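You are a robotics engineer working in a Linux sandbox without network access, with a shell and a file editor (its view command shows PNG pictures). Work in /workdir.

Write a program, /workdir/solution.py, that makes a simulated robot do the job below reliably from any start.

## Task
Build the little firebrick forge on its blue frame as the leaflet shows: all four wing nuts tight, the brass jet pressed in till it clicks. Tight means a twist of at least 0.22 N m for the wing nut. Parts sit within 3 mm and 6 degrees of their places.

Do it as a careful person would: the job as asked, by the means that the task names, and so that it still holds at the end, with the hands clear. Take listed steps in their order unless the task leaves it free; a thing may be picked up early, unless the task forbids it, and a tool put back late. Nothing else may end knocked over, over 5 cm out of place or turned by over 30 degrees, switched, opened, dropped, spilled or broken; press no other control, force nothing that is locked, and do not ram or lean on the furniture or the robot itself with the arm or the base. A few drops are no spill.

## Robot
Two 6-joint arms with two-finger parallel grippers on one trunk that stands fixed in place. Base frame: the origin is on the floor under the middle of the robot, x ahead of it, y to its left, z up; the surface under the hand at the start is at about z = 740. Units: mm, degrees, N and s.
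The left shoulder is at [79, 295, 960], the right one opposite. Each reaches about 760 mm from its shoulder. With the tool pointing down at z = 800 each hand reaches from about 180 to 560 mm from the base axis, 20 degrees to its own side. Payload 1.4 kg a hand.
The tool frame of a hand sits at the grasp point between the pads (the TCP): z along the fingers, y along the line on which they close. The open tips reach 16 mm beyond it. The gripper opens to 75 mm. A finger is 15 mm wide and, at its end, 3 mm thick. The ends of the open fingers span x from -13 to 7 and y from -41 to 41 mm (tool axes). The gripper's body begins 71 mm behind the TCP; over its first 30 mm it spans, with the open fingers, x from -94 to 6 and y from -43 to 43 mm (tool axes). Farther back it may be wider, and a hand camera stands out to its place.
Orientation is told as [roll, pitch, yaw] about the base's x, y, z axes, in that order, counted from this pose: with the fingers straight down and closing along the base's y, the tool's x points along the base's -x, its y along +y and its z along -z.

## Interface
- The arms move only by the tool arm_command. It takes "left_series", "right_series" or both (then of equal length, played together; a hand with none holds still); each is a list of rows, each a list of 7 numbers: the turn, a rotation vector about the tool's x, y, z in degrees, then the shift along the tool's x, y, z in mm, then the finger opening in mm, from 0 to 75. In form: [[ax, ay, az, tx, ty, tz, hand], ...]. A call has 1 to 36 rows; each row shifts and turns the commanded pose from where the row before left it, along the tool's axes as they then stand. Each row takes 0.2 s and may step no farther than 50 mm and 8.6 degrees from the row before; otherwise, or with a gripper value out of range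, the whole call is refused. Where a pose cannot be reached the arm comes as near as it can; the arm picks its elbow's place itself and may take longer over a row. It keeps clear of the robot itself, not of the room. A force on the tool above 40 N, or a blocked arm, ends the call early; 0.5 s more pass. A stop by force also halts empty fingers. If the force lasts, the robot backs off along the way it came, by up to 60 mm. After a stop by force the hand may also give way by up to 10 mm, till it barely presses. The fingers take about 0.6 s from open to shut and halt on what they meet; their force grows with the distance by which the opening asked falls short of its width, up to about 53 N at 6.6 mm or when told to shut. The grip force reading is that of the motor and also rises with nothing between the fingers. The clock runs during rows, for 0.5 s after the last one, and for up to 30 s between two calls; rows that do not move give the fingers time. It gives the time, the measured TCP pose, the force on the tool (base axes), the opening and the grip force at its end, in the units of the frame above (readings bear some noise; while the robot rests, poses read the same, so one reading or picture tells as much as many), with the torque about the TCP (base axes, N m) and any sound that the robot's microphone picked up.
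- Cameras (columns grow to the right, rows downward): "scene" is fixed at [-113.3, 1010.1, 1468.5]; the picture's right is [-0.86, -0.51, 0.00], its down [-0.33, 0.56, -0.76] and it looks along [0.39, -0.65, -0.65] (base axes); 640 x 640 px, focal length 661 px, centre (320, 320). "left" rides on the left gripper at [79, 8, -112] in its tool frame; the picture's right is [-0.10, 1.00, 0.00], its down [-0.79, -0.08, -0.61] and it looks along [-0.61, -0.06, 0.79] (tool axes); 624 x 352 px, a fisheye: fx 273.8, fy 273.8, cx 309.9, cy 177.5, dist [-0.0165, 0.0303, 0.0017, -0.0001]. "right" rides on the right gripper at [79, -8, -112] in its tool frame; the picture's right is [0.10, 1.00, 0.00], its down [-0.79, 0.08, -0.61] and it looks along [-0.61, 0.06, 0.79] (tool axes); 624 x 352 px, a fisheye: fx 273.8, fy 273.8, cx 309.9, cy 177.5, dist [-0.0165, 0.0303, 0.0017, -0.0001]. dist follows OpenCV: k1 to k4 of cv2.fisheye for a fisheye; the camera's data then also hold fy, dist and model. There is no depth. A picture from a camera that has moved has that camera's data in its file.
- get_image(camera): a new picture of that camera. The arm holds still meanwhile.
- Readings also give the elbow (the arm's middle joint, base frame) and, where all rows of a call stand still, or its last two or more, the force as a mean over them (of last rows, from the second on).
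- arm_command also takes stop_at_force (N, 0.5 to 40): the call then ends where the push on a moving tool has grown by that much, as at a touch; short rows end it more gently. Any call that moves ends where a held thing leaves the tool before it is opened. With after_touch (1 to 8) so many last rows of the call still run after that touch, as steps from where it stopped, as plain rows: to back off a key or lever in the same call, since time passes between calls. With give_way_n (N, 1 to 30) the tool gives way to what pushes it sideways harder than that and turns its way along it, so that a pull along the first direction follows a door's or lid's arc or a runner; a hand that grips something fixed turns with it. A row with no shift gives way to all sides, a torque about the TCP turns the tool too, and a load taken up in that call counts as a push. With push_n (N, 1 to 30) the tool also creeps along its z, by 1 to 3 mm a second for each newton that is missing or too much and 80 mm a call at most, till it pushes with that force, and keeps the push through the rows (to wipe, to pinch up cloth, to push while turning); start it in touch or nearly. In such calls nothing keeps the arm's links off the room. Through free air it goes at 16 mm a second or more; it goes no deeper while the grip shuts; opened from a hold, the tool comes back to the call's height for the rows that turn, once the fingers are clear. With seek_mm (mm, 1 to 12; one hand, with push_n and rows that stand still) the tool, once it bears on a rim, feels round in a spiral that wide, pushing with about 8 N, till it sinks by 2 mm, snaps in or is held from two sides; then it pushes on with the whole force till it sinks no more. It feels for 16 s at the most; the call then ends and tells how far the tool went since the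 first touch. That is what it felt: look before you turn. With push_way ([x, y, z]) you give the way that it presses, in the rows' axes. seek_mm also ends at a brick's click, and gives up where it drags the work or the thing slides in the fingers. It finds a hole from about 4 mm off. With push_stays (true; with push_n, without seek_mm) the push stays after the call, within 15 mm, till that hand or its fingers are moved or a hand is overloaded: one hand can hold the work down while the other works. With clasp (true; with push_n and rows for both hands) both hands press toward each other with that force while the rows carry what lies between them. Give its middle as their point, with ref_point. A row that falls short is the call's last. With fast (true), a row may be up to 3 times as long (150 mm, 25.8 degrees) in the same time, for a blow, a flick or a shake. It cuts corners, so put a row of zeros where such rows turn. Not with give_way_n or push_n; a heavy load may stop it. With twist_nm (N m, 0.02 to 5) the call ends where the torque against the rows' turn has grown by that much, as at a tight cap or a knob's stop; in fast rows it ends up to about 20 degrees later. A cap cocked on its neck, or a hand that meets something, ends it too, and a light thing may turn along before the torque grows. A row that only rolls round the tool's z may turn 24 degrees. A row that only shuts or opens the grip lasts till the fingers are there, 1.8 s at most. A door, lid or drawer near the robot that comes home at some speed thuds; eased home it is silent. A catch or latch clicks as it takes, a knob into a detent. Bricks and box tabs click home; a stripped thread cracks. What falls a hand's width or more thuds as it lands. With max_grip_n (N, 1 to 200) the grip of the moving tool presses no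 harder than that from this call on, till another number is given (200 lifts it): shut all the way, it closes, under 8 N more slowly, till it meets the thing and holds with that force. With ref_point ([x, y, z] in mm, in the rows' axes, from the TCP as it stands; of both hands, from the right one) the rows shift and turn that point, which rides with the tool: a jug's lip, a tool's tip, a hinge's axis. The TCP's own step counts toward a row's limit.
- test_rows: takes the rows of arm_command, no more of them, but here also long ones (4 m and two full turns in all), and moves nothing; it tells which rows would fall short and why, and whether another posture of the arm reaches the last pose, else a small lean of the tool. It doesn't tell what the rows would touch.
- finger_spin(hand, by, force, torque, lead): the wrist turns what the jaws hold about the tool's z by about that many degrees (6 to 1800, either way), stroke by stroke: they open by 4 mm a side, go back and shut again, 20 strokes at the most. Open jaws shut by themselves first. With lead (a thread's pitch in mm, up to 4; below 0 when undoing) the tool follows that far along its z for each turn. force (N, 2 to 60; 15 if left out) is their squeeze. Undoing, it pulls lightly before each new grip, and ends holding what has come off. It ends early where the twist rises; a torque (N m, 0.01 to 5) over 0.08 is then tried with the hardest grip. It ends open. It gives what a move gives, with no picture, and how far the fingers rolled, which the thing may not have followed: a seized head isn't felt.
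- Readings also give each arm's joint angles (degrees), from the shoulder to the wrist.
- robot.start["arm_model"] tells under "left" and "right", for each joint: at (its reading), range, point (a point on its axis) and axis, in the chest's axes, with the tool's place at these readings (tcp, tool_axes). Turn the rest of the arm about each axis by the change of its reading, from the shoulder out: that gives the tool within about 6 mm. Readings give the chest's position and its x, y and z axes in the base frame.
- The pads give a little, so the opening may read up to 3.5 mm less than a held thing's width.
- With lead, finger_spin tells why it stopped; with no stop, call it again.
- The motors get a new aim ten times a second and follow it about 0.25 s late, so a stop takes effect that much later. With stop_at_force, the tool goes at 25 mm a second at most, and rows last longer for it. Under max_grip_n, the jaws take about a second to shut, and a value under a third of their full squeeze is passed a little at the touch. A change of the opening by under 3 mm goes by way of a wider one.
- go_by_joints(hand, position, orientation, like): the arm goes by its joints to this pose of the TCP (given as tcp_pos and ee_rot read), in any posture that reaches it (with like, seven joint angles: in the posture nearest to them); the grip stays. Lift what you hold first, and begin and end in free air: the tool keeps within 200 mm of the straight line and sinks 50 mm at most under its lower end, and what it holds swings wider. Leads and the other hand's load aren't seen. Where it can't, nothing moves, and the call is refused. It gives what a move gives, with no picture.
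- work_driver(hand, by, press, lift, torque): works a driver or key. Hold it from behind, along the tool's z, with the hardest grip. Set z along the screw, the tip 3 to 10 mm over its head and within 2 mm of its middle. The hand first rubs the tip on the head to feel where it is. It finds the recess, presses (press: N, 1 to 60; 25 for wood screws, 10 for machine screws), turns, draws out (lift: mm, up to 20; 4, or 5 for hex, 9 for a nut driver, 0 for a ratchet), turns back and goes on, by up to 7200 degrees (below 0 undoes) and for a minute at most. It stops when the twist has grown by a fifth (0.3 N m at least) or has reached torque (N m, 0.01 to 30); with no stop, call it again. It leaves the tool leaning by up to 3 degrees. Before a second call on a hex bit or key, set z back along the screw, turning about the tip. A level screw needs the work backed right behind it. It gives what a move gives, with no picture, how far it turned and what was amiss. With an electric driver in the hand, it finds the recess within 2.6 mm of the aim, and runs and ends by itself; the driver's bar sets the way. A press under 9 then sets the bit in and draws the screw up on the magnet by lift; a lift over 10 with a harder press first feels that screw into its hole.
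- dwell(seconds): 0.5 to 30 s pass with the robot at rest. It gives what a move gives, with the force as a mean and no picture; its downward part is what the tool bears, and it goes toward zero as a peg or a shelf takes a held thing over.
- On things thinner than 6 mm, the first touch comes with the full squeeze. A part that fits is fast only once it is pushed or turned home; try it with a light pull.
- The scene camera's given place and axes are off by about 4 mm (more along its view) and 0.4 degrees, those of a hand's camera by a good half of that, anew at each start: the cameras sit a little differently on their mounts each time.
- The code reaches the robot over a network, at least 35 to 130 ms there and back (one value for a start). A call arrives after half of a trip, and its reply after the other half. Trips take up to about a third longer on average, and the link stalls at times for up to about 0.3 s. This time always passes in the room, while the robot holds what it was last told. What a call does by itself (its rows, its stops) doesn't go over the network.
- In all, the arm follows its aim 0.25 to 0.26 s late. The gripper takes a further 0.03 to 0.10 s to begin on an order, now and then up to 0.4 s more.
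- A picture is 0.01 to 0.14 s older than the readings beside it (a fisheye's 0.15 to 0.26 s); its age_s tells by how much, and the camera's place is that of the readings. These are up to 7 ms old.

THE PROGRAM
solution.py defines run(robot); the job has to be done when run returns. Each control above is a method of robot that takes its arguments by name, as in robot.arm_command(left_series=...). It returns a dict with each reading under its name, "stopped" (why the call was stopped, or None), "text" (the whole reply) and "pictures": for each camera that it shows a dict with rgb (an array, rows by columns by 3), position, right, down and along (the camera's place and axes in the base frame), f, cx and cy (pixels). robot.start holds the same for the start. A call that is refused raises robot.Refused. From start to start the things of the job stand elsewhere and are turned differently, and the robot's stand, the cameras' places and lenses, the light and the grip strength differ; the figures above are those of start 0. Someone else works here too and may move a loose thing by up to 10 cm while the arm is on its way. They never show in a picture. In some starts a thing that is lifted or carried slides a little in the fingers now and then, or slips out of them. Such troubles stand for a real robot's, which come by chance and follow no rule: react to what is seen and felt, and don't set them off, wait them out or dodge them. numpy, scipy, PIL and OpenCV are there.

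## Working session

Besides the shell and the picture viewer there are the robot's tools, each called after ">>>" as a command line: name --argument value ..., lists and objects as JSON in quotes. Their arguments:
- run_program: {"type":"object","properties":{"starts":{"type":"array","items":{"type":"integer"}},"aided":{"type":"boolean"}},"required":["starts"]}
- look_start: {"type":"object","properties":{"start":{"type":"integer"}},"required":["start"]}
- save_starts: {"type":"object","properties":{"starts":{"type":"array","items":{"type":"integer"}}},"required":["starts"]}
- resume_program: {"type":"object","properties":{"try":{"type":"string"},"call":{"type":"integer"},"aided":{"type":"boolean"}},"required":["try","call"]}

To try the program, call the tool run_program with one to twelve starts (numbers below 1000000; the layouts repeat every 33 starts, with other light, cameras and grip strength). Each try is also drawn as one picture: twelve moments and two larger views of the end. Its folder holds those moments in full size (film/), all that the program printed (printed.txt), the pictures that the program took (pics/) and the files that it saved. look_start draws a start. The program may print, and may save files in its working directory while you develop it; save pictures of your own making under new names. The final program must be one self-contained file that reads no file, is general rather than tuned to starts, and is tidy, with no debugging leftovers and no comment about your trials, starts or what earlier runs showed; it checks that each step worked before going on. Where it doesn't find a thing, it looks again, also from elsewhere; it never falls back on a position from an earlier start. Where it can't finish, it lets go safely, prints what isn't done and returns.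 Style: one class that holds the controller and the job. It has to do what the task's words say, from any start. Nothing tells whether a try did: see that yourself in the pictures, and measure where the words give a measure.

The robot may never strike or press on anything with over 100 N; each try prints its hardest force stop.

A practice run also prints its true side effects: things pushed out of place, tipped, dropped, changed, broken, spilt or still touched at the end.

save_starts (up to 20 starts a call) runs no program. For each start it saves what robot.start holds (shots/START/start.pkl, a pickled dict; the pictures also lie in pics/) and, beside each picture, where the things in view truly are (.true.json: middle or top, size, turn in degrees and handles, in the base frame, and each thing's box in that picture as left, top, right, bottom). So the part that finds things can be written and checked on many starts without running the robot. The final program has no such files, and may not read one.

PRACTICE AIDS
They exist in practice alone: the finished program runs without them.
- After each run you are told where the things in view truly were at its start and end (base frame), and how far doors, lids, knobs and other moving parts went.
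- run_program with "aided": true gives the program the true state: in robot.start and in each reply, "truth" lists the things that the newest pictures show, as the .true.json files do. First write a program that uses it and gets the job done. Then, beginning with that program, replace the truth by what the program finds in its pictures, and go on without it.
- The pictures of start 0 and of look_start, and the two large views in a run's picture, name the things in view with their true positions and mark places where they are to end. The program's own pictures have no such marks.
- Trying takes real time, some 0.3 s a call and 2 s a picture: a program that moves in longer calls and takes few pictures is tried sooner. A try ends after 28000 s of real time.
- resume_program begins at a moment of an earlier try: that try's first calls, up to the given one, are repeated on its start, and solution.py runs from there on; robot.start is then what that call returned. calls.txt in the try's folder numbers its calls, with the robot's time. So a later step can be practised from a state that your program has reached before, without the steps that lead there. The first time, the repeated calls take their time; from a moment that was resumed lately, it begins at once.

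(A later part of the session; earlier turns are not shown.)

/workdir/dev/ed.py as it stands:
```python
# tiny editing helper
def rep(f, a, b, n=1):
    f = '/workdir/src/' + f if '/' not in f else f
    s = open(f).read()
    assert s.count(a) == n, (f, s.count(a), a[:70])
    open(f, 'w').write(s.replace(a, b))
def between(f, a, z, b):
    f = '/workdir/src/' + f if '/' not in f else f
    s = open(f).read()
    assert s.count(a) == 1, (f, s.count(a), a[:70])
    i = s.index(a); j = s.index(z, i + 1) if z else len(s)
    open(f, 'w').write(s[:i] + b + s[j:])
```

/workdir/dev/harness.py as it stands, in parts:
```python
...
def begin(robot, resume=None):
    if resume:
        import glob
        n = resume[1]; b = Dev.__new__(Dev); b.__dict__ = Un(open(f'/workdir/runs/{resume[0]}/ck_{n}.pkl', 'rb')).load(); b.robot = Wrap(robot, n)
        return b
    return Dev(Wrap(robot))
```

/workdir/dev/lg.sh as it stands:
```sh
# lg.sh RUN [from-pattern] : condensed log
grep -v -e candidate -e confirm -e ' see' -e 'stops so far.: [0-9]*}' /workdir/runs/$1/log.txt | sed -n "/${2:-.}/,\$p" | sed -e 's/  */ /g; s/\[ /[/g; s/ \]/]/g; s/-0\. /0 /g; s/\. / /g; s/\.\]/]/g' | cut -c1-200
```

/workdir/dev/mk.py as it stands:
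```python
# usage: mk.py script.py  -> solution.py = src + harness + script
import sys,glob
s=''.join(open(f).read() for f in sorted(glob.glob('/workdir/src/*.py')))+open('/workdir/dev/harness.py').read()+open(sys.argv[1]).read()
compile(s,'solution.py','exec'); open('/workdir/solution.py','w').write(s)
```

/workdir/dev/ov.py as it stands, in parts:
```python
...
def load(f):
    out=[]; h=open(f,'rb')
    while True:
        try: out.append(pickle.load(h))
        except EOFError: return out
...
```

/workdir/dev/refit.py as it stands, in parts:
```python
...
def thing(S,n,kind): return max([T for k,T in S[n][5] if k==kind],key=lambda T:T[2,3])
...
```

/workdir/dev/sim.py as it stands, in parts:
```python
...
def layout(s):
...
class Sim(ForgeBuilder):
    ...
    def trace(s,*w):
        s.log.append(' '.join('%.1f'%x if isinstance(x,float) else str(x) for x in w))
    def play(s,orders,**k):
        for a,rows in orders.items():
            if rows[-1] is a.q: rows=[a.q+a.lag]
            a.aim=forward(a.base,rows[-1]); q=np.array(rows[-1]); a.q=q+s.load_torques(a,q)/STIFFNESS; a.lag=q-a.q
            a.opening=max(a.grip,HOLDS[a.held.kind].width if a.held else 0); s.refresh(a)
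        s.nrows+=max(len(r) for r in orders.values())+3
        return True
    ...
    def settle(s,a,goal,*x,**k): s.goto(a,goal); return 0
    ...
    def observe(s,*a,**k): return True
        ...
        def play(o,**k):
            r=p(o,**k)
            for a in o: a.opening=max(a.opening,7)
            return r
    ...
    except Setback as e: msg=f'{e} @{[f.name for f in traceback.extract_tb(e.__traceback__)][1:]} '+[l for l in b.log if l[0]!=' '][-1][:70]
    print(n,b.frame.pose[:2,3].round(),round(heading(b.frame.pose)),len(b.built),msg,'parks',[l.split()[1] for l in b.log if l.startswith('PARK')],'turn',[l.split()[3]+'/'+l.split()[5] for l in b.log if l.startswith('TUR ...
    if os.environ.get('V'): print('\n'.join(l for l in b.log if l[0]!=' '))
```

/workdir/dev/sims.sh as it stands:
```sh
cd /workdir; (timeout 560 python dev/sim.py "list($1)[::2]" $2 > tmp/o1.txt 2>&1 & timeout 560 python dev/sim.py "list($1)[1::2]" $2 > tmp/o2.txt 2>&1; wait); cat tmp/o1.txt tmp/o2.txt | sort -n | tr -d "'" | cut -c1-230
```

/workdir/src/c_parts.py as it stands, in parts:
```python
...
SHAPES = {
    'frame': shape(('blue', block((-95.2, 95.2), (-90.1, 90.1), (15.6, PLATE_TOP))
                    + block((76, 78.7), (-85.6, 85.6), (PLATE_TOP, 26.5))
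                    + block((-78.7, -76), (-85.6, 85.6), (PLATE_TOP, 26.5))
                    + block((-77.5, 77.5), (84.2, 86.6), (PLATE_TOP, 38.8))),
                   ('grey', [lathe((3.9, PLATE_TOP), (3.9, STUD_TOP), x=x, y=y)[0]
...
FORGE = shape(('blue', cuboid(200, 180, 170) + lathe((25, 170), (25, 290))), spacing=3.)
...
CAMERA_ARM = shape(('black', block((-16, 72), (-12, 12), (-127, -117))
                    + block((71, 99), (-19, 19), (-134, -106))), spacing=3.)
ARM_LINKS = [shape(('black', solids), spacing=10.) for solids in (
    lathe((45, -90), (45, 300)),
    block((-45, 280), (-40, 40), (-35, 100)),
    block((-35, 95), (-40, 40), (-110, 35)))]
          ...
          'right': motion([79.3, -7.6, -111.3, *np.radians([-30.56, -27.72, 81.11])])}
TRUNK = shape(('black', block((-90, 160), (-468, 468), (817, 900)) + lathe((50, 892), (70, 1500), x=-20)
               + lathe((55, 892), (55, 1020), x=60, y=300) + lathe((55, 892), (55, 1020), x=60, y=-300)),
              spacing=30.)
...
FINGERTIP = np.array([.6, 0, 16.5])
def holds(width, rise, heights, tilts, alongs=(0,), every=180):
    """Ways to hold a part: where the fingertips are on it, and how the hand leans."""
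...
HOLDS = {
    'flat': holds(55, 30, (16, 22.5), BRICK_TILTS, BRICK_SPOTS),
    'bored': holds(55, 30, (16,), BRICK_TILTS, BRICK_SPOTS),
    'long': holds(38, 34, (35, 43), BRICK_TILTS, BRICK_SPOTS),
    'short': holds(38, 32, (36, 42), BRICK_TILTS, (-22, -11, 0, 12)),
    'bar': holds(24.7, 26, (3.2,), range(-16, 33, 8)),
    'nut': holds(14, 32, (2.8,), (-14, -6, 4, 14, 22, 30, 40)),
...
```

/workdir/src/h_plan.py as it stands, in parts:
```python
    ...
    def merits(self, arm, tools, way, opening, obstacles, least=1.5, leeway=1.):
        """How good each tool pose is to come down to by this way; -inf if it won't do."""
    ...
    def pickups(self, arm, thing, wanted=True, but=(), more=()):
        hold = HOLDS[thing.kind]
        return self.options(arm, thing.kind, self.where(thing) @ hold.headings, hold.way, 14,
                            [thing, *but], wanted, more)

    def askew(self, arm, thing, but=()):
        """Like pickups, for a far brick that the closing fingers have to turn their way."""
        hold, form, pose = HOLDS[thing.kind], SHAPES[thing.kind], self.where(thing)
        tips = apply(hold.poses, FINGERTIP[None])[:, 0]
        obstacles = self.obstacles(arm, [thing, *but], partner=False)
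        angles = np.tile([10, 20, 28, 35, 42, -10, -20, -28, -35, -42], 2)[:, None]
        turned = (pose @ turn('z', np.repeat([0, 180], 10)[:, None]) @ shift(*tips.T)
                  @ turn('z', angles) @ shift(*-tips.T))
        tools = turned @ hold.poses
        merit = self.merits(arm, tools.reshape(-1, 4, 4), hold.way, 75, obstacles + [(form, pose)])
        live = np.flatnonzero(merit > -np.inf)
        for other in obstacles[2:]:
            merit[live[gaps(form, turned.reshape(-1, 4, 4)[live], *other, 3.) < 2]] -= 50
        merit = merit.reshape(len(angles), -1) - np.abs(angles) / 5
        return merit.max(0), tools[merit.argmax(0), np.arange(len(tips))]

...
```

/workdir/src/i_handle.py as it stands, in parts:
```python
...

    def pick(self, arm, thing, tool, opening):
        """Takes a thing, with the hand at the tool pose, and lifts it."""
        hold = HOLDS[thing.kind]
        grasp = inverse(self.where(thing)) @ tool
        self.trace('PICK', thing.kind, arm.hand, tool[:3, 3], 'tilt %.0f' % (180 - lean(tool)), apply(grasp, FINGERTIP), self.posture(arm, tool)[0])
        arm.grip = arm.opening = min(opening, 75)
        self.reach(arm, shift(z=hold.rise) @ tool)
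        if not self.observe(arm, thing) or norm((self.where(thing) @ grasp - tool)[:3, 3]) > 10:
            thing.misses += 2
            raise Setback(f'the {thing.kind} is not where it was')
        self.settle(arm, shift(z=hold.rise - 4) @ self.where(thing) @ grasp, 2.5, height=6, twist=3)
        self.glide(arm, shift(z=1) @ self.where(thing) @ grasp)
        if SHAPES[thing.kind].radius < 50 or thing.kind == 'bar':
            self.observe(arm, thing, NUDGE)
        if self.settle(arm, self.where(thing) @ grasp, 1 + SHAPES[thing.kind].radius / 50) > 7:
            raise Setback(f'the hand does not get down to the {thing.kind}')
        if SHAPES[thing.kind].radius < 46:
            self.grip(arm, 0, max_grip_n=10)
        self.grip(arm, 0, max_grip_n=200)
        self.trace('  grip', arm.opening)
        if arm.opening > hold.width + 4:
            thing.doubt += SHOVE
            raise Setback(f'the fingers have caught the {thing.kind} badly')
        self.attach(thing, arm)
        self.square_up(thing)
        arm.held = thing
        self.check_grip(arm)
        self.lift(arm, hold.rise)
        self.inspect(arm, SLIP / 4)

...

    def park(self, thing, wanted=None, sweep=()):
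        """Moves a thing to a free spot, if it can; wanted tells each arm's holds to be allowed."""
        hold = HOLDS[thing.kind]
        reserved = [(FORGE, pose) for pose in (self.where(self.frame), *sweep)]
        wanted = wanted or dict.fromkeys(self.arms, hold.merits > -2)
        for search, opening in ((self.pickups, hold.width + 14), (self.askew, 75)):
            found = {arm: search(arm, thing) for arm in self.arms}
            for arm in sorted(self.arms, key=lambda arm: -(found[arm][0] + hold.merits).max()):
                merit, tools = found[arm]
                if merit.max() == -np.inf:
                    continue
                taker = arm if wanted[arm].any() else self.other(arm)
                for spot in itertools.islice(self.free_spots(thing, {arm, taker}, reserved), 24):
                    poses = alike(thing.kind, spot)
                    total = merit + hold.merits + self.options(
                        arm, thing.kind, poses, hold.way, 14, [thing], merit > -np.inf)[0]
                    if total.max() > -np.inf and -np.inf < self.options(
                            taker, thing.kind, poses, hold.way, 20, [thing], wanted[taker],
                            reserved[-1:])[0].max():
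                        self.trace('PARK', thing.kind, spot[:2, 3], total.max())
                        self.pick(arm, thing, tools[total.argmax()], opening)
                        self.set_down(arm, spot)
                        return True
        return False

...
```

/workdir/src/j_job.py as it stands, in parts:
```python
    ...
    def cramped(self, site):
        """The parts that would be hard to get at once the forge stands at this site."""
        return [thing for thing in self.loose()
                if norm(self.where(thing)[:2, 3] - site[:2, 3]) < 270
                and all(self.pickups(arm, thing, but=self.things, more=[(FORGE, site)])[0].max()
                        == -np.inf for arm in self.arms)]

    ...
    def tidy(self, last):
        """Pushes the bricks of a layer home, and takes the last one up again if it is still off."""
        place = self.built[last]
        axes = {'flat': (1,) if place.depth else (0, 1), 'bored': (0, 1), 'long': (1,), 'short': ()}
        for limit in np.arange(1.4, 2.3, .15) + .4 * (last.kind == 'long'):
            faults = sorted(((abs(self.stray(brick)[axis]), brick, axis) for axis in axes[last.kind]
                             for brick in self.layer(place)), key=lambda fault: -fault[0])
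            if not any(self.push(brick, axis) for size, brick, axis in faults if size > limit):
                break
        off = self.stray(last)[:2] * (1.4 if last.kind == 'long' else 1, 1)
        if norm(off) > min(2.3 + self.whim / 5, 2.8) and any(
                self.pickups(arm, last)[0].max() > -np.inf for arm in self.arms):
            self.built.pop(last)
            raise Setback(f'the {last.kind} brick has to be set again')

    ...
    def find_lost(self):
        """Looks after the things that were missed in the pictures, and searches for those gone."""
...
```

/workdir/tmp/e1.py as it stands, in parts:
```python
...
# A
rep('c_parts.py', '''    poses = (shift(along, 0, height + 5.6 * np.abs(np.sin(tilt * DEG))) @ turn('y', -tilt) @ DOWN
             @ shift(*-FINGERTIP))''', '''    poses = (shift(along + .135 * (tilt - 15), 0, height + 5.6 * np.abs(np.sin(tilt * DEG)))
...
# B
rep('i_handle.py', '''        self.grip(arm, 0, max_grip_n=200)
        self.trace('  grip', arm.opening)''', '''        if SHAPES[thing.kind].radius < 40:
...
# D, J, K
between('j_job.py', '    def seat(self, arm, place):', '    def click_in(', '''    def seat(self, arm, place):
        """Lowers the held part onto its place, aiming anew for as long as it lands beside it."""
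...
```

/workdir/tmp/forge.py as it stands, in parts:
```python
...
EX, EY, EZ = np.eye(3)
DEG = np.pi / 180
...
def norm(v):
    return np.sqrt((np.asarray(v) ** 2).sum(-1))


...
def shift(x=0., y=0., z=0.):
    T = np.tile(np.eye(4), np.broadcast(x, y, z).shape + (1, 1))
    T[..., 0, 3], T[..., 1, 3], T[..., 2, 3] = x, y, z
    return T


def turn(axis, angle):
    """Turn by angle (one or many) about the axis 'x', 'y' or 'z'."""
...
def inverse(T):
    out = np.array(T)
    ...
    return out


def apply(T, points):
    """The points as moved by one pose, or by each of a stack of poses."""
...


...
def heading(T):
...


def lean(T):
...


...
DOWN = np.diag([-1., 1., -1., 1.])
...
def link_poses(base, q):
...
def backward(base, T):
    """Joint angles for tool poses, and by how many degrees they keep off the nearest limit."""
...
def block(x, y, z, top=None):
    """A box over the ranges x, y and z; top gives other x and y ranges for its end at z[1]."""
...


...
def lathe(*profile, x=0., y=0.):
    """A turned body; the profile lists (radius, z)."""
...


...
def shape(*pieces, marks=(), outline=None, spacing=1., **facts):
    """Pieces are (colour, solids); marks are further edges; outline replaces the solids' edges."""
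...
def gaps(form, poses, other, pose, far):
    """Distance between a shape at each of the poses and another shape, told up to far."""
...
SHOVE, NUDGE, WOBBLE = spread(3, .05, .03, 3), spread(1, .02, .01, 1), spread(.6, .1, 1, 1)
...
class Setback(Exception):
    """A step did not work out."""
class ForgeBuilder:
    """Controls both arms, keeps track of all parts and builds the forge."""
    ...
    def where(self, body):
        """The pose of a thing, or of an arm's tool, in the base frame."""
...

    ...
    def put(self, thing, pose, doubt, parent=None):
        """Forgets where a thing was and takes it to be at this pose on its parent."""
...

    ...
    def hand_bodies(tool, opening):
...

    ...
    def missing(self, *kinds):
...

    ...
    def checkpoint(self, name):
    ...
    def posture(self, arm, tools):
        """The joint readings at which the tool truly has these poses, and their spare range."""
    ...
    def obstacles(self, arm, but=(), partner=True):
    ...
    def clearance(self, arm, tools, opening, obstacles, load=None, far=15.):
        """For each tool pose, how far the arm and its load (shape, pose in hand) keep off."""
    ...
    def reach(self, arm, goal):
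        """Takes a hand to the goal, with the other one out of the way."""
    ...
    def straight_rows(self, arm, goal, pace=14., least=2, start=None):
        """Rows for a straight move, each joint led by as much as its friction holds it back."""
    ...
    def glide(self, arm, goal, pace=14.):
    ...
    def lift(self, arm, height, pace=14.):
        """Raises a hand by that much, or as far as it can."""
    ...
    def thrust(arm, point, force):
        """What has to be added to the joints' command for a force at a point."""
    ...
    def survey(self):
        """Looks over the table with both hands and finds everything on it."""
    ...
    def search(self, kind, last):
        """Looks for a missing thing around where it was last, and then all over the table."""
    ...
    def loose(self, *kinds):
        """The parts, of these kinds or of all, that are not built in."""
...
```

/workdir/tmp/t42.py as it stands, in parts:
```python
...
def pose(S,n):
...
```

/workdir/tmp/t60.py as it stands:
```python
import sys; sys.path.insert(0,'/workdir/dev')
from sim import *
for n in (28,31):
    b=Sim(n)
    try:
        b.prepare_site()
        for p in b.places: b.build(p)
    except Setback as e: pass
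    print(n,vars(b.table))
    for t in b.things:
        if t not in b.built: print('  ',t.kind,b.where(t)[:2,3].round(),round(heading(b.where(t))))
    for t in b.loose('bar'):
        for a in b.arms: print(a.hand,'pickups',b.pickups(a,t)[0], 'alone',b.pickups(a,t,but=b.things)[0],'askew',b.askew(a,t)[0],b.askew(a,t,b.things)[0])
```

```bash
cd /workdir; cat > tmp/t61.py <<'EOF'
import sys; sys.path.insert(0,'/workdir/dev')
from lib import *
import re,collections
D=pickle.load(open('runs/042_start28/lim.pkl','rb'))
print(collections.Counter(re.sub(r'[-0-9.]+ ?(mm|deg)','',d[-1])[:90] for d in D).most_common(8))
base=np.array([60,300,960.])
R=[]
for y,z,yaw,tilt,op,T,t in D:
    m=re.search(r"short: row 2 \(row 2: the arm would meet the robot's body; short by ([0-9.]+) mm and ([0-9.]+)",t)
    if not m: continue
    T=shift(float(m.group(1)))@T
    links=link_poses(base,backward(base,T)[0])[1:4]
    bodies=ForgeBuilder.hand_bodies(T,op)+[(CAMERA_ARM,T)]+list(zip(ARM_LINKS,links))[1:]
    g=[gaps(f,P[None],TRUNK,np.eye(4),80.)[0] for f,P in bodies]
    R.append((y,z,yaw,tilt,op,T[0,3],float(m.group(2)),*g))
R=np.array(R); print(len(R))
k=R[:,7:].argmin(1); g=R[:,7:].min(1)
np.set_printoptions(precision=0,suppress=True,linewidth=160)
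for i in range(6): print('body',i,(k==i).sum(),np.percentile(g[k==i],[0,10,25,50,75,90,100]) if (k==i).any() else '')
for z in np.unique(R[:,1]): print('z',z,np.percentile(g[R[:,1]==z],[0,10,25,50,75,90,100]))
for y in range(-20,560,60):
    s=(R[:,0]>y)&(R[:,0]<y+60); print('y',y,s.sum(),np.percentile(g[s],[0,10,25,50,75,90,100]) if s.any() else '')
EOF
python tmp/t61.py
```

```text
[("left hand would fall short: row 2 (row 2: the arm would meet the robot's body; short by  a", 257), ('every row is in reach', 69), ('left hand would fall short: row 2 (row 2: joint 6 at its end (1 is at the shoulder); short', 2), ("left hand would fall short: row 1, 2 (row 1: the arm would meet the robot's body; short by", 2)]
257
body 0 47 [-22.  -3.   4.  16.  20.  22.  23.]
body 1 45 [-20.  -9.  -2.   5.  10.  17.  22.]
body 2 76 [-38. -10.  -3.   4.   8.  17.  25.]
body 3 83 [-41. -32. -24.  -7.   4.   9.  20.]
body 4 5 [-0.  5. 12. 13. 15. 19. 22.]
body 5 1 [4. 4. 4. 4. 4. 4. 4.]
z 745.0 [-39. -13.  -5.   5.   9.  20.  23.]
z 760.0 [-33. -20.  -5.   8.  16.  21.  23.]
z 775.0 [-40. -25.  -6.   6.  17.  20.  22.]
z 800.0 [-41. -28.  -7.   2.  10.  16.  19.]
z 830.0 [-34. -24.  -9.  -3.   7.  10.  15.]
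z 860.0 [-38. -20.  -7.   1.   8.  16.  25.]
z 900.0 [-3. -2. -1. -0.  9. 13. 19.]
y -20 26 [-26. -12.  -5.   2.  14.  16.  23.]
y 40 38 [-39. -13.  -4.   4.  10.  20.  25.]
y 100 23 [-27. -18.  -5.  -0.  16.  19.  23.]
y 160 33 [-41. -24.  -7.   1.   8.  19.  22.]
y 220 31 [-40. -24.  -6.   4.   8.  13.  23.]
y 280 32 [-40. -28.   0.   7.  15.  20.  23.]
y 340 30 [-25. -10.  -5.   2.  10.  20.  22.]
y 400 27 [-35. -23. -12.   2.  11.  16.  22.]
y 460 15 [-27. -21. -16.  -2.   6.  14.  15.]
y 520 2 [-24. -21. -17.  -9.  -2.   3.   6.]
```

```bash
cd /workdir; cat >> tmp/t61.py <<'EOF'
from scipy.optimize import least_squares
Ts=np.array([shift(r[5]-(shift(0,r[0],r[1])@turn('z',r[2])@turn('y',-r[3])@DOWN@shift(*-FINGERTIP))[0,3],r[0],r[1])@turn('z',r[2])@turn('y',-r[3])@DOWN@shift(*-FINGERTIP) for r in R])
print('rot err',np.percentile(R[:,6],[10,50,90]))
def dist(P,z0,z1):
    d=np.stack([P[...,0]-160,np.maximum(z0-P[...,2],P[...,2]-z1)],-1)
    return norm(np.maximum(d,0))+np.minimum(d.max(-1),0)
def f(p):
    z0,z1=p[:2]; out=[]
    x0,x1,w,a,b,r=p[2:8]
    pts=np.array([(x,y,z) for x in np.linspace(x0,x1,9) for y in (-w,w) for z in np.linspace(a,b,9)])
    out.append(dist(apply(Ts,pts),z0,z1).min(1)-r)
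    x0,a,x1,b,r=p[8:13]
    out.append(dist(apply(Ts,np.linspace((x0,0,a),(x1,0,b),15)),z0,z1).min(1)-r)
    return np.min(out,0)
s=least_squares(f,[817,900,-96,12,45,-90,-50,5,-44,-200,-44,-60,45],loss='soft_l1',f_scale=3,diff_step=None)
print(s.x,np.percentile(f(s.x),[0,5,25,50,75,95,100]))
e=f(s.x); 
for c,n in enumerate('y z yaw tilt op x rot'.split()): print(n,'%.2f'%np.corrcoef(R[:,c],e)[0,1])
EOF
python tmp/t61.py | tail -9
```

```text
rot err [0. 0. 0.]
[ 6.e+05 -6.e+05 -2.e+02  7.e+01 -2.e+09 -1.e+02  1.e+02  6.e+05 -3.e+02 -2.e+02  2.e+02 -7.e+01  6.e+05] [-1. -1. -1. -0.  0.  3. 16.]
y 0.08
z 0.26
yaw 0.10
tilt -0.02
op -0.02
x -0.22
rot nan
numpy/lib/_function_base_impl.py:3065: RuntimeWarning: invalid value encountered in divide
  c /= stddev[:, None]
numpy/lib/_function_base_impl.py:3066: RuntimeWarning: invalid value encountered in divide
  c /= stddev[None, :]
```

```bash
cd /workdir; python - <<'EOF'
s=open('/workdir/tmp/t61.py').read()
s=s[:s.index("print('rot err'")]
s+='''
np.set_printoptions(precision=1,suppress=True,linewidth=160)
def f(p):
    return np.min([apply(Ts,p[None,k:k+3])[:,0,0]-p[k+3] for k in range(0,len(p),4)],0)
for p0 in ([0,0,0,180],[0,0,0,180,-44,0,-100,210],[0,0,0,180,-44,0,-70,210,-44,0,-170,210]):
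    s=least_squares(f,p0,loss='soft_l1',f_scale=1)
    print('FIT',s.x,np.percentile(f(s.x),[0,5,25,50,75,95,100]))
e=f(s.x); print(np.c_[R[:,:6],e][np.abs(e)>2.5][:20])
'''
open('/workdir/tmp/t61.py','w').write(s)
EOF
python tmp/t61.py | sed -n '/FIT/,$p'
```

```text
FIT [-26.3   0.2 -67.6 228.6] [-99.  -51.8 -17.3   0.1   7.   58.1  73.9]
FIT [-17.6  32.8 -25.  195.1 -27.3  -1.6 -78.6 227. ] [-103.9  -53.   -15.6    0.     7.4   56.2   73.2]
FIT [ -11.1   47.8  -15.3  178.4  -20.1  -26.   -41.9  203.2   -8.5   22.6 -107.4  197. ] [-109.8  -47.9  -13.1    0.     7.7   53.9   75.5]
[[ 298.8  745.    50.3   18.1   20.   265.1   34.6]
 [  57.7  775.  -114.3   -4.    40.   261.3   24.9]
 [  73.2  775.   -49.9  -15.7   70.   206.3    2.9]
 [ 352.   860.    35.6   -4.2   70.   202.5    5.6]
 [ 467.1  830.    46.7   35.2   40.   212.8  -38.4]
 [  65.8  800.   -17.4   38.    70.   313.8   66.8]
 [  91.1  800.  -112.6  -18.5   70.   263.8   24.1]
 [ 370.6  800.    87.9   45.8   70.   229.6    3.3]
 [ 363.   760.    74.    -8.1   20.   223.8    3.1]
 [  41.4  775.   -80.6   33.    40.   233.6    3.7]
 [ 359.2  760.    92.7   25.6   40.   231.3    5. ]
 [ 198.2  745.     2.1   11.5   40.   286.3   75.5]
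 [ 240.1  830.   -97.5   -8.7   40.   215.6  -16.8]
 [ 144.6  760.   -79.8   21.1   20.   231.     2.8]
 [  24.7  745.  -115.7  -14.4   40.   267.    27.3]
 [ 284.9  900.    87.9    7.1   20.   190.9  -34.9]
 [ 151.2  830.  -116.3   33.7   70.   211.8  -11.8]
 [ 206.2  900.    -3.8   30.5   70.   149.2  -93.4]
 [  96.7  745.     1.6    3.8   70.   177.5  -18.7]
 [ 352.1  830.    -6.7   15.3   40.   179.2  -35.1]]
```

```bash
cd /workdir; python - <<'EOF'
import sys; sys.path.insert(0,'/workdir/dev')
from ed import *
between('c_parts.py','TRUNK = shape(','SLAB = ','''# The trunk, with the margin that the robot keeps off it.
TRUNK = shape(('black', block((-110, 180), (-488, 488), (797, 920))
               + lathe((70, 892), (90, 1500), x=-20)
               + [lathe((55, 892), (55, 1020), x=60, y=y)[0] for y in (300, -300)]), spacing=30.)
''')
rep('c_parts.py',"'bar': holds(24.7, 26, (3.2,), range(-16, 33, 8)),","'bar': holds(24.7, 26, (3.2,), range(-24, 57, 8)),")
EOF
python tmp/t60.py | grep -v '^   '
```

```text
28 {'front': 175, 'back': 885, 'right': np.float64(-607.8658754153889), 'left': np.float64(702.1341245846111)}
left pickups [-inf -inf -inf -inf -inf -inf -inf -inf -inf -inf -inf] alone [-inf -inf -inf -inf -inf -inf -inf -inf -inf -inf -inf] askew [-inf -inf -inf -inf -inf -inf -inf -inf -inf -inf -inf] [-inf -inf -inf -inf -inf -inf -inf -inf -inf -inf -inf]
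right pickups [-inf -inf -inf -inf -inf -inf -inf -inf -inf -inf -inf] alone [-inf -inf -inf -inf -inf -inf -inf -inf -inf -inf -inf] askew [-inf -inf -inf -inf -inf -inf -inf -inf -inf -inf -inf] [-inf -inf -inf -inf -inf -inf -inf -inf -inf -inf -inf]
31 {'front': 175, 'back': 885, 'right': -495, 'left': 815}
left pickups [-inf -inf -inf -inf -inf -inf -inf -inf -inf -inf -inf] alone [-inf -inf -inf -inf -inf -inf -inf -inf -inf -inf -inf] askew [-inf -inf -inf -inf -inf -inf -inf -inf -inf -inf -inf] [-inf -inf -inf -inf -inf -inf -inf -inf -inf -inf -inf]
right pickups [-inf -inf -inf -inf -inf -inf -inf -inf -inf -inf -inf] alone [-inf -inf -inf -inf -inf -inf -inf -inf -inf -inf -inf] askew [-inf -inf -inf -inf -inf -inf -inf -inf -inf -inf -inf] [-inf -inf -inf -inf -inf -inf -inf -inf -inf -inf -inf]
```

```bash
cd /workdir; cat > tmp/t62.py <<'EOF'
import sys; sys.path.insert(0,'/workdir/dev')
from sim import *
for n in (28,31):
    b=Sim(n)
    t=min(b.loose('bar'),key=lambda t:t.pose[0,3]); pose=t.pose
    for a in b.arms:
        res=[]
        for op in (40,50,62,75):
            P=np.array(list(itertools.product((0,180),(-16,0,16,28,36),(-50,-42,-35,-28,-20,-10,0,10,20,28,35,42,50),(-20,-10,0,10,20))),float)
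            h,tilt,skew,cant=P.T
            tools=pose@turn('z',h+skew)@shift(0,0,3.2+5.6*np.abs(np.sin(tilt*DEG))+op/2*np.abs(np.sin(cant*DEG)))@turn('x',cant)@turn('y',-tilt)@DOWN@shift(*-FINGERTIP)
            ok=b.posture(a,tools)[1]>2
            obs=b.obstacles(a,b.things,False)
            c0=np.minimum(b.clearance(a,tools,op,obs[:1],far=30.),b.clearance(a,shift(z=26)@tools,op,obs[:1],far=30.))
            c1=b.clearance(a,tools,op,obs[1:]+[(SHAPES['bar'],pose)])
            c2=b.clearance(a,tools,op,b.obstacles(a,[t],False)[4:])
            for k in np.flatnonzero(ok&(c1>1.5)): res.append((c0[k],c1[k],c2[k],op,*P[k]))
        res=np.array(sorted(res,reverse=True))
        for c in (0,10,20):
            print(n,a.hand,c,res[np.abs(res[:,-1])==c][:2].round().tolist())
EOF
python tmp/t62.py; python - <<'EOF'
import sys; sys.path.insert(0,'/workdir/dev')
from sim import *
for n in range(33):
    L=[(k,T[:2,3].round().tolist(),round(heading(T))) for k,T in layout(n) if T[0,3]<245]
    if L: print(n,L)
EOF
```

```text
28 left 0 [[-9.0, 4.0, -2.0, 75.0, 180.0, -16.0, -42.0, 0.0], [-9.0, 3.0, 1.0, 75.0, 0.0, 16.0, -50.0, 0.0]]
28 left 10 [[2.0, 2.0, -7.0, 40.0, 180.0, -16.0, -28.0, 10.0], [0.0, 4.0, -6.0, 40.0, 180.0, -16.0, -20.0, 10.0]]
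28 left 20 [[8.0, 3.0, -13.0, 40.0, 180.0, -16.0, -28.0, 20.0], [7.0, 4.0, -17.0, 40.0, 180.0, -16.0, -20.0, 20.0]]
28 right 0 [[-9.0, 4.0, -14.0, 75.0, 180.0, -16.0, -42.0, 0.0], [-10.0, 4.0, -2.0, 62.0, 180.0, -16.0, -35.0, 0.0]]
28 right 10 [[2.0, 2.0, -20.0, 40.0, 180.0, -16.0, -28.0, 10.0], [0.0, 4.0, -6.0, 40.0, 180.0, -16.0, -20.0, 10.0]]
28 right 20 [[8.0, 3.0, -40.0, 40.0, 180.0, -16.0, -28.0, 20.0], [7.0, 4.0, -35.0, 40.0, 180.0, -16.0, -20.0, 20.0]]
31 left 0 [[-11.0, 2.0, 15.0, 62.0, 0.0, 16.0, -50.0, 0.0], [-11.0, 3.0, 15.0, 50.0, 0.0, 0.0, -35.0, 0.0]]
31 left 10 [[-1.0, 3.0, 15.0, 40.0, 0.0, -16.0, 28.0, -10.0], [-2.0, 2.0, 14.0, 40.0, 180.0, -16.0, -28.0, 10.0]]
31 left 20 [[6.0, 3.0, 11.0, 40.0, 180.0, -16.0, -28.0, 20.0], [6.0, 3.0, 5.0, 40.0, 0.0, -16.0, 28.0, -20.0]]
31 right 0 [[-17.0, 2.0, 15.0, 62.0, 180.0, 0.0, -50.0, 0.0], [-20.0, 2.0, 15.0, 62.0, 0.0, 0.0, 50.0, 0.0]]
31 right 10 [[-7.0, 3.0, 15.0, 40.0, 180.0, 36.0, 10.0, 10.0], [-8.0, 3.0, 15.0, 50.0, 180.0, 0.0, -42.0, 10.0]]
31 right 20 [[5.0, 3.0, 15.0, 40.0, 180.0, 28.0, 10.0, 20.0], [5.0, 3.0, 15.0, 40.0, 180.0, 36.0, 10.0, 20.0]]
0 [('bar', [237.0, 178.0], -102), ('nozzle', [234.0, -286.0], 97)]
2 [('bar', [230.0, 148.0], 77)]
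3 [('bar', [238.0, 150.0], 73)]
5 [('bar', [226.0, 182.0], -93), ('nut', [224.0, -208.0], 15)]
7 [('bar', [237.0, 73.0], -97)]
9 [('bar', [233.0, -34.0], -88)]
12 [('bar', [230.0, 59.0], -98)]
14 [('bar', [239.0, 101.0], 90)]
16 [('bar', [229.0, 127.0], -83)]
17 [('bar', [234.0, 117.0], 101)]
18 [('bar', [244.0, -27.0], -94)]
19 [('bar', [217.0, 97.0], -87)]
26 [('bar', [229.0, 56.0], -97)]
27 [('bar', [233.0, 96.0], -77)]
28 [('flat', [235.0, 277.0], -10), ('flat', [244.0, 390.0], -173), ('bar', [205.0, -5.0], -95)]
30 [('bar', [230.0, 99.0], -94)]
31 [('bar', [204.0, 163.0], -92)]
```

```bash
cd /workdir; for r in 039_start52 039_start45 039_start42 039_start51; do sh dev/lg.sh $r | grep -A7 'PICK bar [a-z]* \[2[0-4]' | cut -c1-150; echo; done
```

```text
[421 577] PICK bar left [217.8 104.7 761] tilt 24 [0 0 5.5] [-45.8 15.2 148.3 0.7 -16 -40.9]
[422 581] excess [-0.1 0.8 0.5 -1.1 -0.3 0.4]
[423 582] then [-0.1 0.3 0.5 -0.6 -0.3 0.3]
[427 584] settle 3 [1.6 0 0.7] -0.10
[430 587] settle 1 [-0.2 -0.7 0.8] -0.35
[431 588] grip 24.50
[433 590] inhand [-0.3 0 0.7] [0 -0.4 -0.3]
[433 590] BRING [458.2 51.6 880.6] [-27.9 41.7 66.6 61.9 -21.4 -60.5]

[548 661] PICK bar right [227.2 48.8 761] tilt 24 [0 0 5.5] [64 32.6 118.5 4.4 8.1 12.2]
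[552 672] settle 1 [0.6 0.5 -1.1] 0.10
[554 674] settle 0 [0.7 1.1 1.1] 0.09
[555 675] grip 24.40
[557 677] inhand [0.6 0.3 -0.2] [0.3 0.1 0.3]
[557 677] BRING [456.8 1.1 880.3] [34.6 44.6 61.3 58 19.1 47.1]
[559 681] inhand [0 0 0] [0 0 0]
[559 681] CHECKPOINT held bar
```

```bash
cd /workdir; python - <<'EOF'
import sys; sys.path.insert(0,'/workdir/dev')
from ed import *
rep('c_parts.py',"range(-24, 57, 8)),","range(-24, 33, 8)),")
rep('c_parts.py',"block((-110, 180), (-488, 488), (797, 920))","block((-110, 177), (-488, 488), (799, 918))")
rep('i_handle.py','''    def park(self, thing, wanted=None, sweep=()):
        """Moves a thing to a free spot, if it can; wanted tells each arm's holds to be allowed."""
        hold = HOLDS[thing.kind]
''','''    def rake(self, bar):
        """Draws a bar that lies close along the trunk away from it, with the fingers aslant."""
        pose, way, plans = self.where(bar), HOLDS['bar'].way, []
        cant, yaw, tilt = np.mgrid[20:53:8, -90:91:180, 0:16:15].reshape(3, -1)
        tools = (shift(*pose[:3, 3] + (-24, 0, 5)) @ turn('y', cant) @ turn('z', yaw)
                 @ turn('y', -tilt) @ DOWN @ shift(*-FINGERTIP))
        stroke = shift(250 - pose[0, 3])
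        for arm in self.arms:
            merit = sum(self.merits(arm, poses, way, 0, self.obstacles(arm, [bar], False))
                        for poses in (tools, stroke @ tools)) - cant / 8
            plans.append((merit.max(), arm, tools[merit.argmax()]))
        merit, arm, tool = max(plans, key=lambda plan: plan[0])
        self.trace('RAKE', pose[:2, 3], arm.hand, merit, 'tilt %.0f' % (180 - lean(tool)), self.posture(arm, tool)[0])
        if merit == -np.inf:
            return
        arm.grip = arm.opening = 0
        self.reach(arm, way[-1] @ tool)
        self.check_place(arm, bar, pose)
        self.glide(arm, tool)
        self.settle(arm, tool, 3)
        rows = self.straight_rows(arm, stroke @ tool, 7.)
        self.play({arm: rows + self.thrust(arm, apply(tool, FINGERTIP), 3 * EX - 1.5 * EZ)})
        drawn = max(apply(arm.tool, FINGERTIP)[0] + 19 - pose[0, 3], 0)
        self.put(bar, shift(drawn) @ pose, 2 * SHOVE)
        self.lift(arm, HOLDS['bar'].rise)
        self.trace('  raked', drawn)
        self.check_place(arm, bar, self.where(bar))
        self.trace('  now', self.where(bar)[:2, 3])

    def park(self, thing, wanted=None, sweep=()):
        """Moves a thing to a free spot, if it can; wanted tells each arm's holds to be allowed."""
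        hold = HOLDS[thing.kind]
        if thing.kind == 'bar' and self.where(thing)[0, 3] < 235 and not self.graspable(thing):
            self.rake(thing)
''')
rep('i_handle.py','''        if not self.observe(arm, thing) or norm((self.where(thing) @ grasp - tool)[:3, 3]) > 10:
            thing.misses += 2
            raise Setback(f'the {thing.kind} is not where it was')
''','''        self.check_place(arm, thing, tool @ inverse(grasp))
''')
rep('i_handle.py','''    def pick(self, arm, thing, tool, opening):''','''    def check_place(self, arm, thing, pose):
        if not self.observe(arm, thing) or norm((self.where(thing) - pose)[:3, 3]) > 10:
            thing.misses += 2
            raise Setback(f'the {thing.kind} is not where it was')

    def pick(self, arm, thing, tool, opening):''')
rep('h_plan.py','''    def askew(self''','''    def graspable(self, thing, **surroundings):
        return any(self.pickups(arm, thing, **surroundings)[0].max() > -np.inf for arm in self.arms)

    def askew(self''')
rep('j_job.py','''                and all(self.pickups(arm, thing, but=self.things, more=[(FORGE, site)])[0].max()
                        == -np.inf for arm in self.arms)]''','''                and not self.graspable(thing, but=self.things, more=[(FORGE, site)])]''')
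rep('j_job.py',''' and any(
                self.pickups(arm, last)[0].max() > -np.inf for arm in self.arms):''',''' and self.graspable(last):''')
rep('/workdir/dev/sim.py',"if l.startswith('PARK')]","if l.startswith(('PARK','RAKE'))]")
EOF
time sh dev/sims.sh '[28,31,19,5,16,2,7,12]'
```

```text
2 [433.  37.] -90 14 no way to bring a nut to its place @[build, fit, fetch] FETCH nut -inf [7, 3] parks [long, long, bar] turn [19/30, 19/22, 19/30, 25/14] push [28, 37, 1, 37, 1, 19, 10] 19s
5 [442.  28.] 90 14 no way to bring a nut to its place @[build, fit, fetch] FETCH nut -inf [2, 4] parks [long, short, bell, bar, nut] turn [25/14, 25/14, 25/14, 21/22] push [37, 1, 37, 1, 46, 10, 10] 20s
7 [435.  27.] -90 14 the nut sits badly in the hand @[build, fit, fetch, make_way, <genexpr>, park, set_down, bring] PICK nut right [ 647.87 -191.45  759.43] tilt 40 [3.37 0.   6.4 ] [ 6. parks [nut, nut, bar, long, nut] turn [19/
12 [423.   7.] -90 19 ok parks [long, bar, nut, long, nut] turn [21/30, 21/22, 21/30, 25/14, 25/14, 25/14] push [28, 37, 1, 46, 19, 10, 10, 10, 10] 28s
16 [384.  38.] -180 19 ok parks [long, short, nozzle, nut, bar, bar, long, nut] turn [25/14, 19/22, 25/14, 25/14, 25/14, 25/14] push [28, 1, 1, 19, 19, 10, 19, 10, 19] 32s
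19 [412.  46.] 89 9 no way to bring a bar to its place @[build, fit, fetch] BRING [ 407.57 -445.    740.  ] [-22.43  38.27  99.25  36.21   0.04    parks [nut, [217., nut, nut, jet, jet, nozzle] turn [] push [28, 19, 10, 1, 37, 10,
28 [374. -13.] -91 10 no way to bring a bar to its place @[build, fit, fetch] RAKE [205.  -5.] left -inf tilt 20 [-61.21  46.23  97.12  47.87 -18.9  parks [flat, [205., long, flat, flat, [205., bar, [205.] turn [] push [28, 10, 1,
31 [404.  47.] -90 14 no free way @[build, fit, fetch, make_way, <genexpr>, park, pick, reach, travel] PICK nut right [ 369.57 -106.83  760.19] tilt 30 [ 2.02 -0.    5.6 ] [ parks [long, short, nut, [204., bar, jet, bored, nut] tu
real	1m48.723s
user	3m17.197s
sys	0m0.930s
```

```bash
cd /workdir; cat > dev/x_b.py <<'EOF'
def run(robot):
    b=begin(robot)
    try:
        b.survey(); 
        miss={k:b.missing(k) for k in SHAPES if b.missing(k)}
        b.find_lost(); b.checkpoint('surveyed')
        b.trace('RESULT',miss,{k:b.missing(k) for k in SHAPES if b.missing(k)})
    except Exception as e:
        traceback.print_exc(file=b.robot.log); b.robot.log.flush(); print('CRASH',repr(e))
EOF
python dev/mk.py dev/x_b.py; free -m
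```

```text
               total        used        free      shared  buff/cache   available
Mem:            3984         387        3487          13         345        3597
Swap:              0           0           0
```

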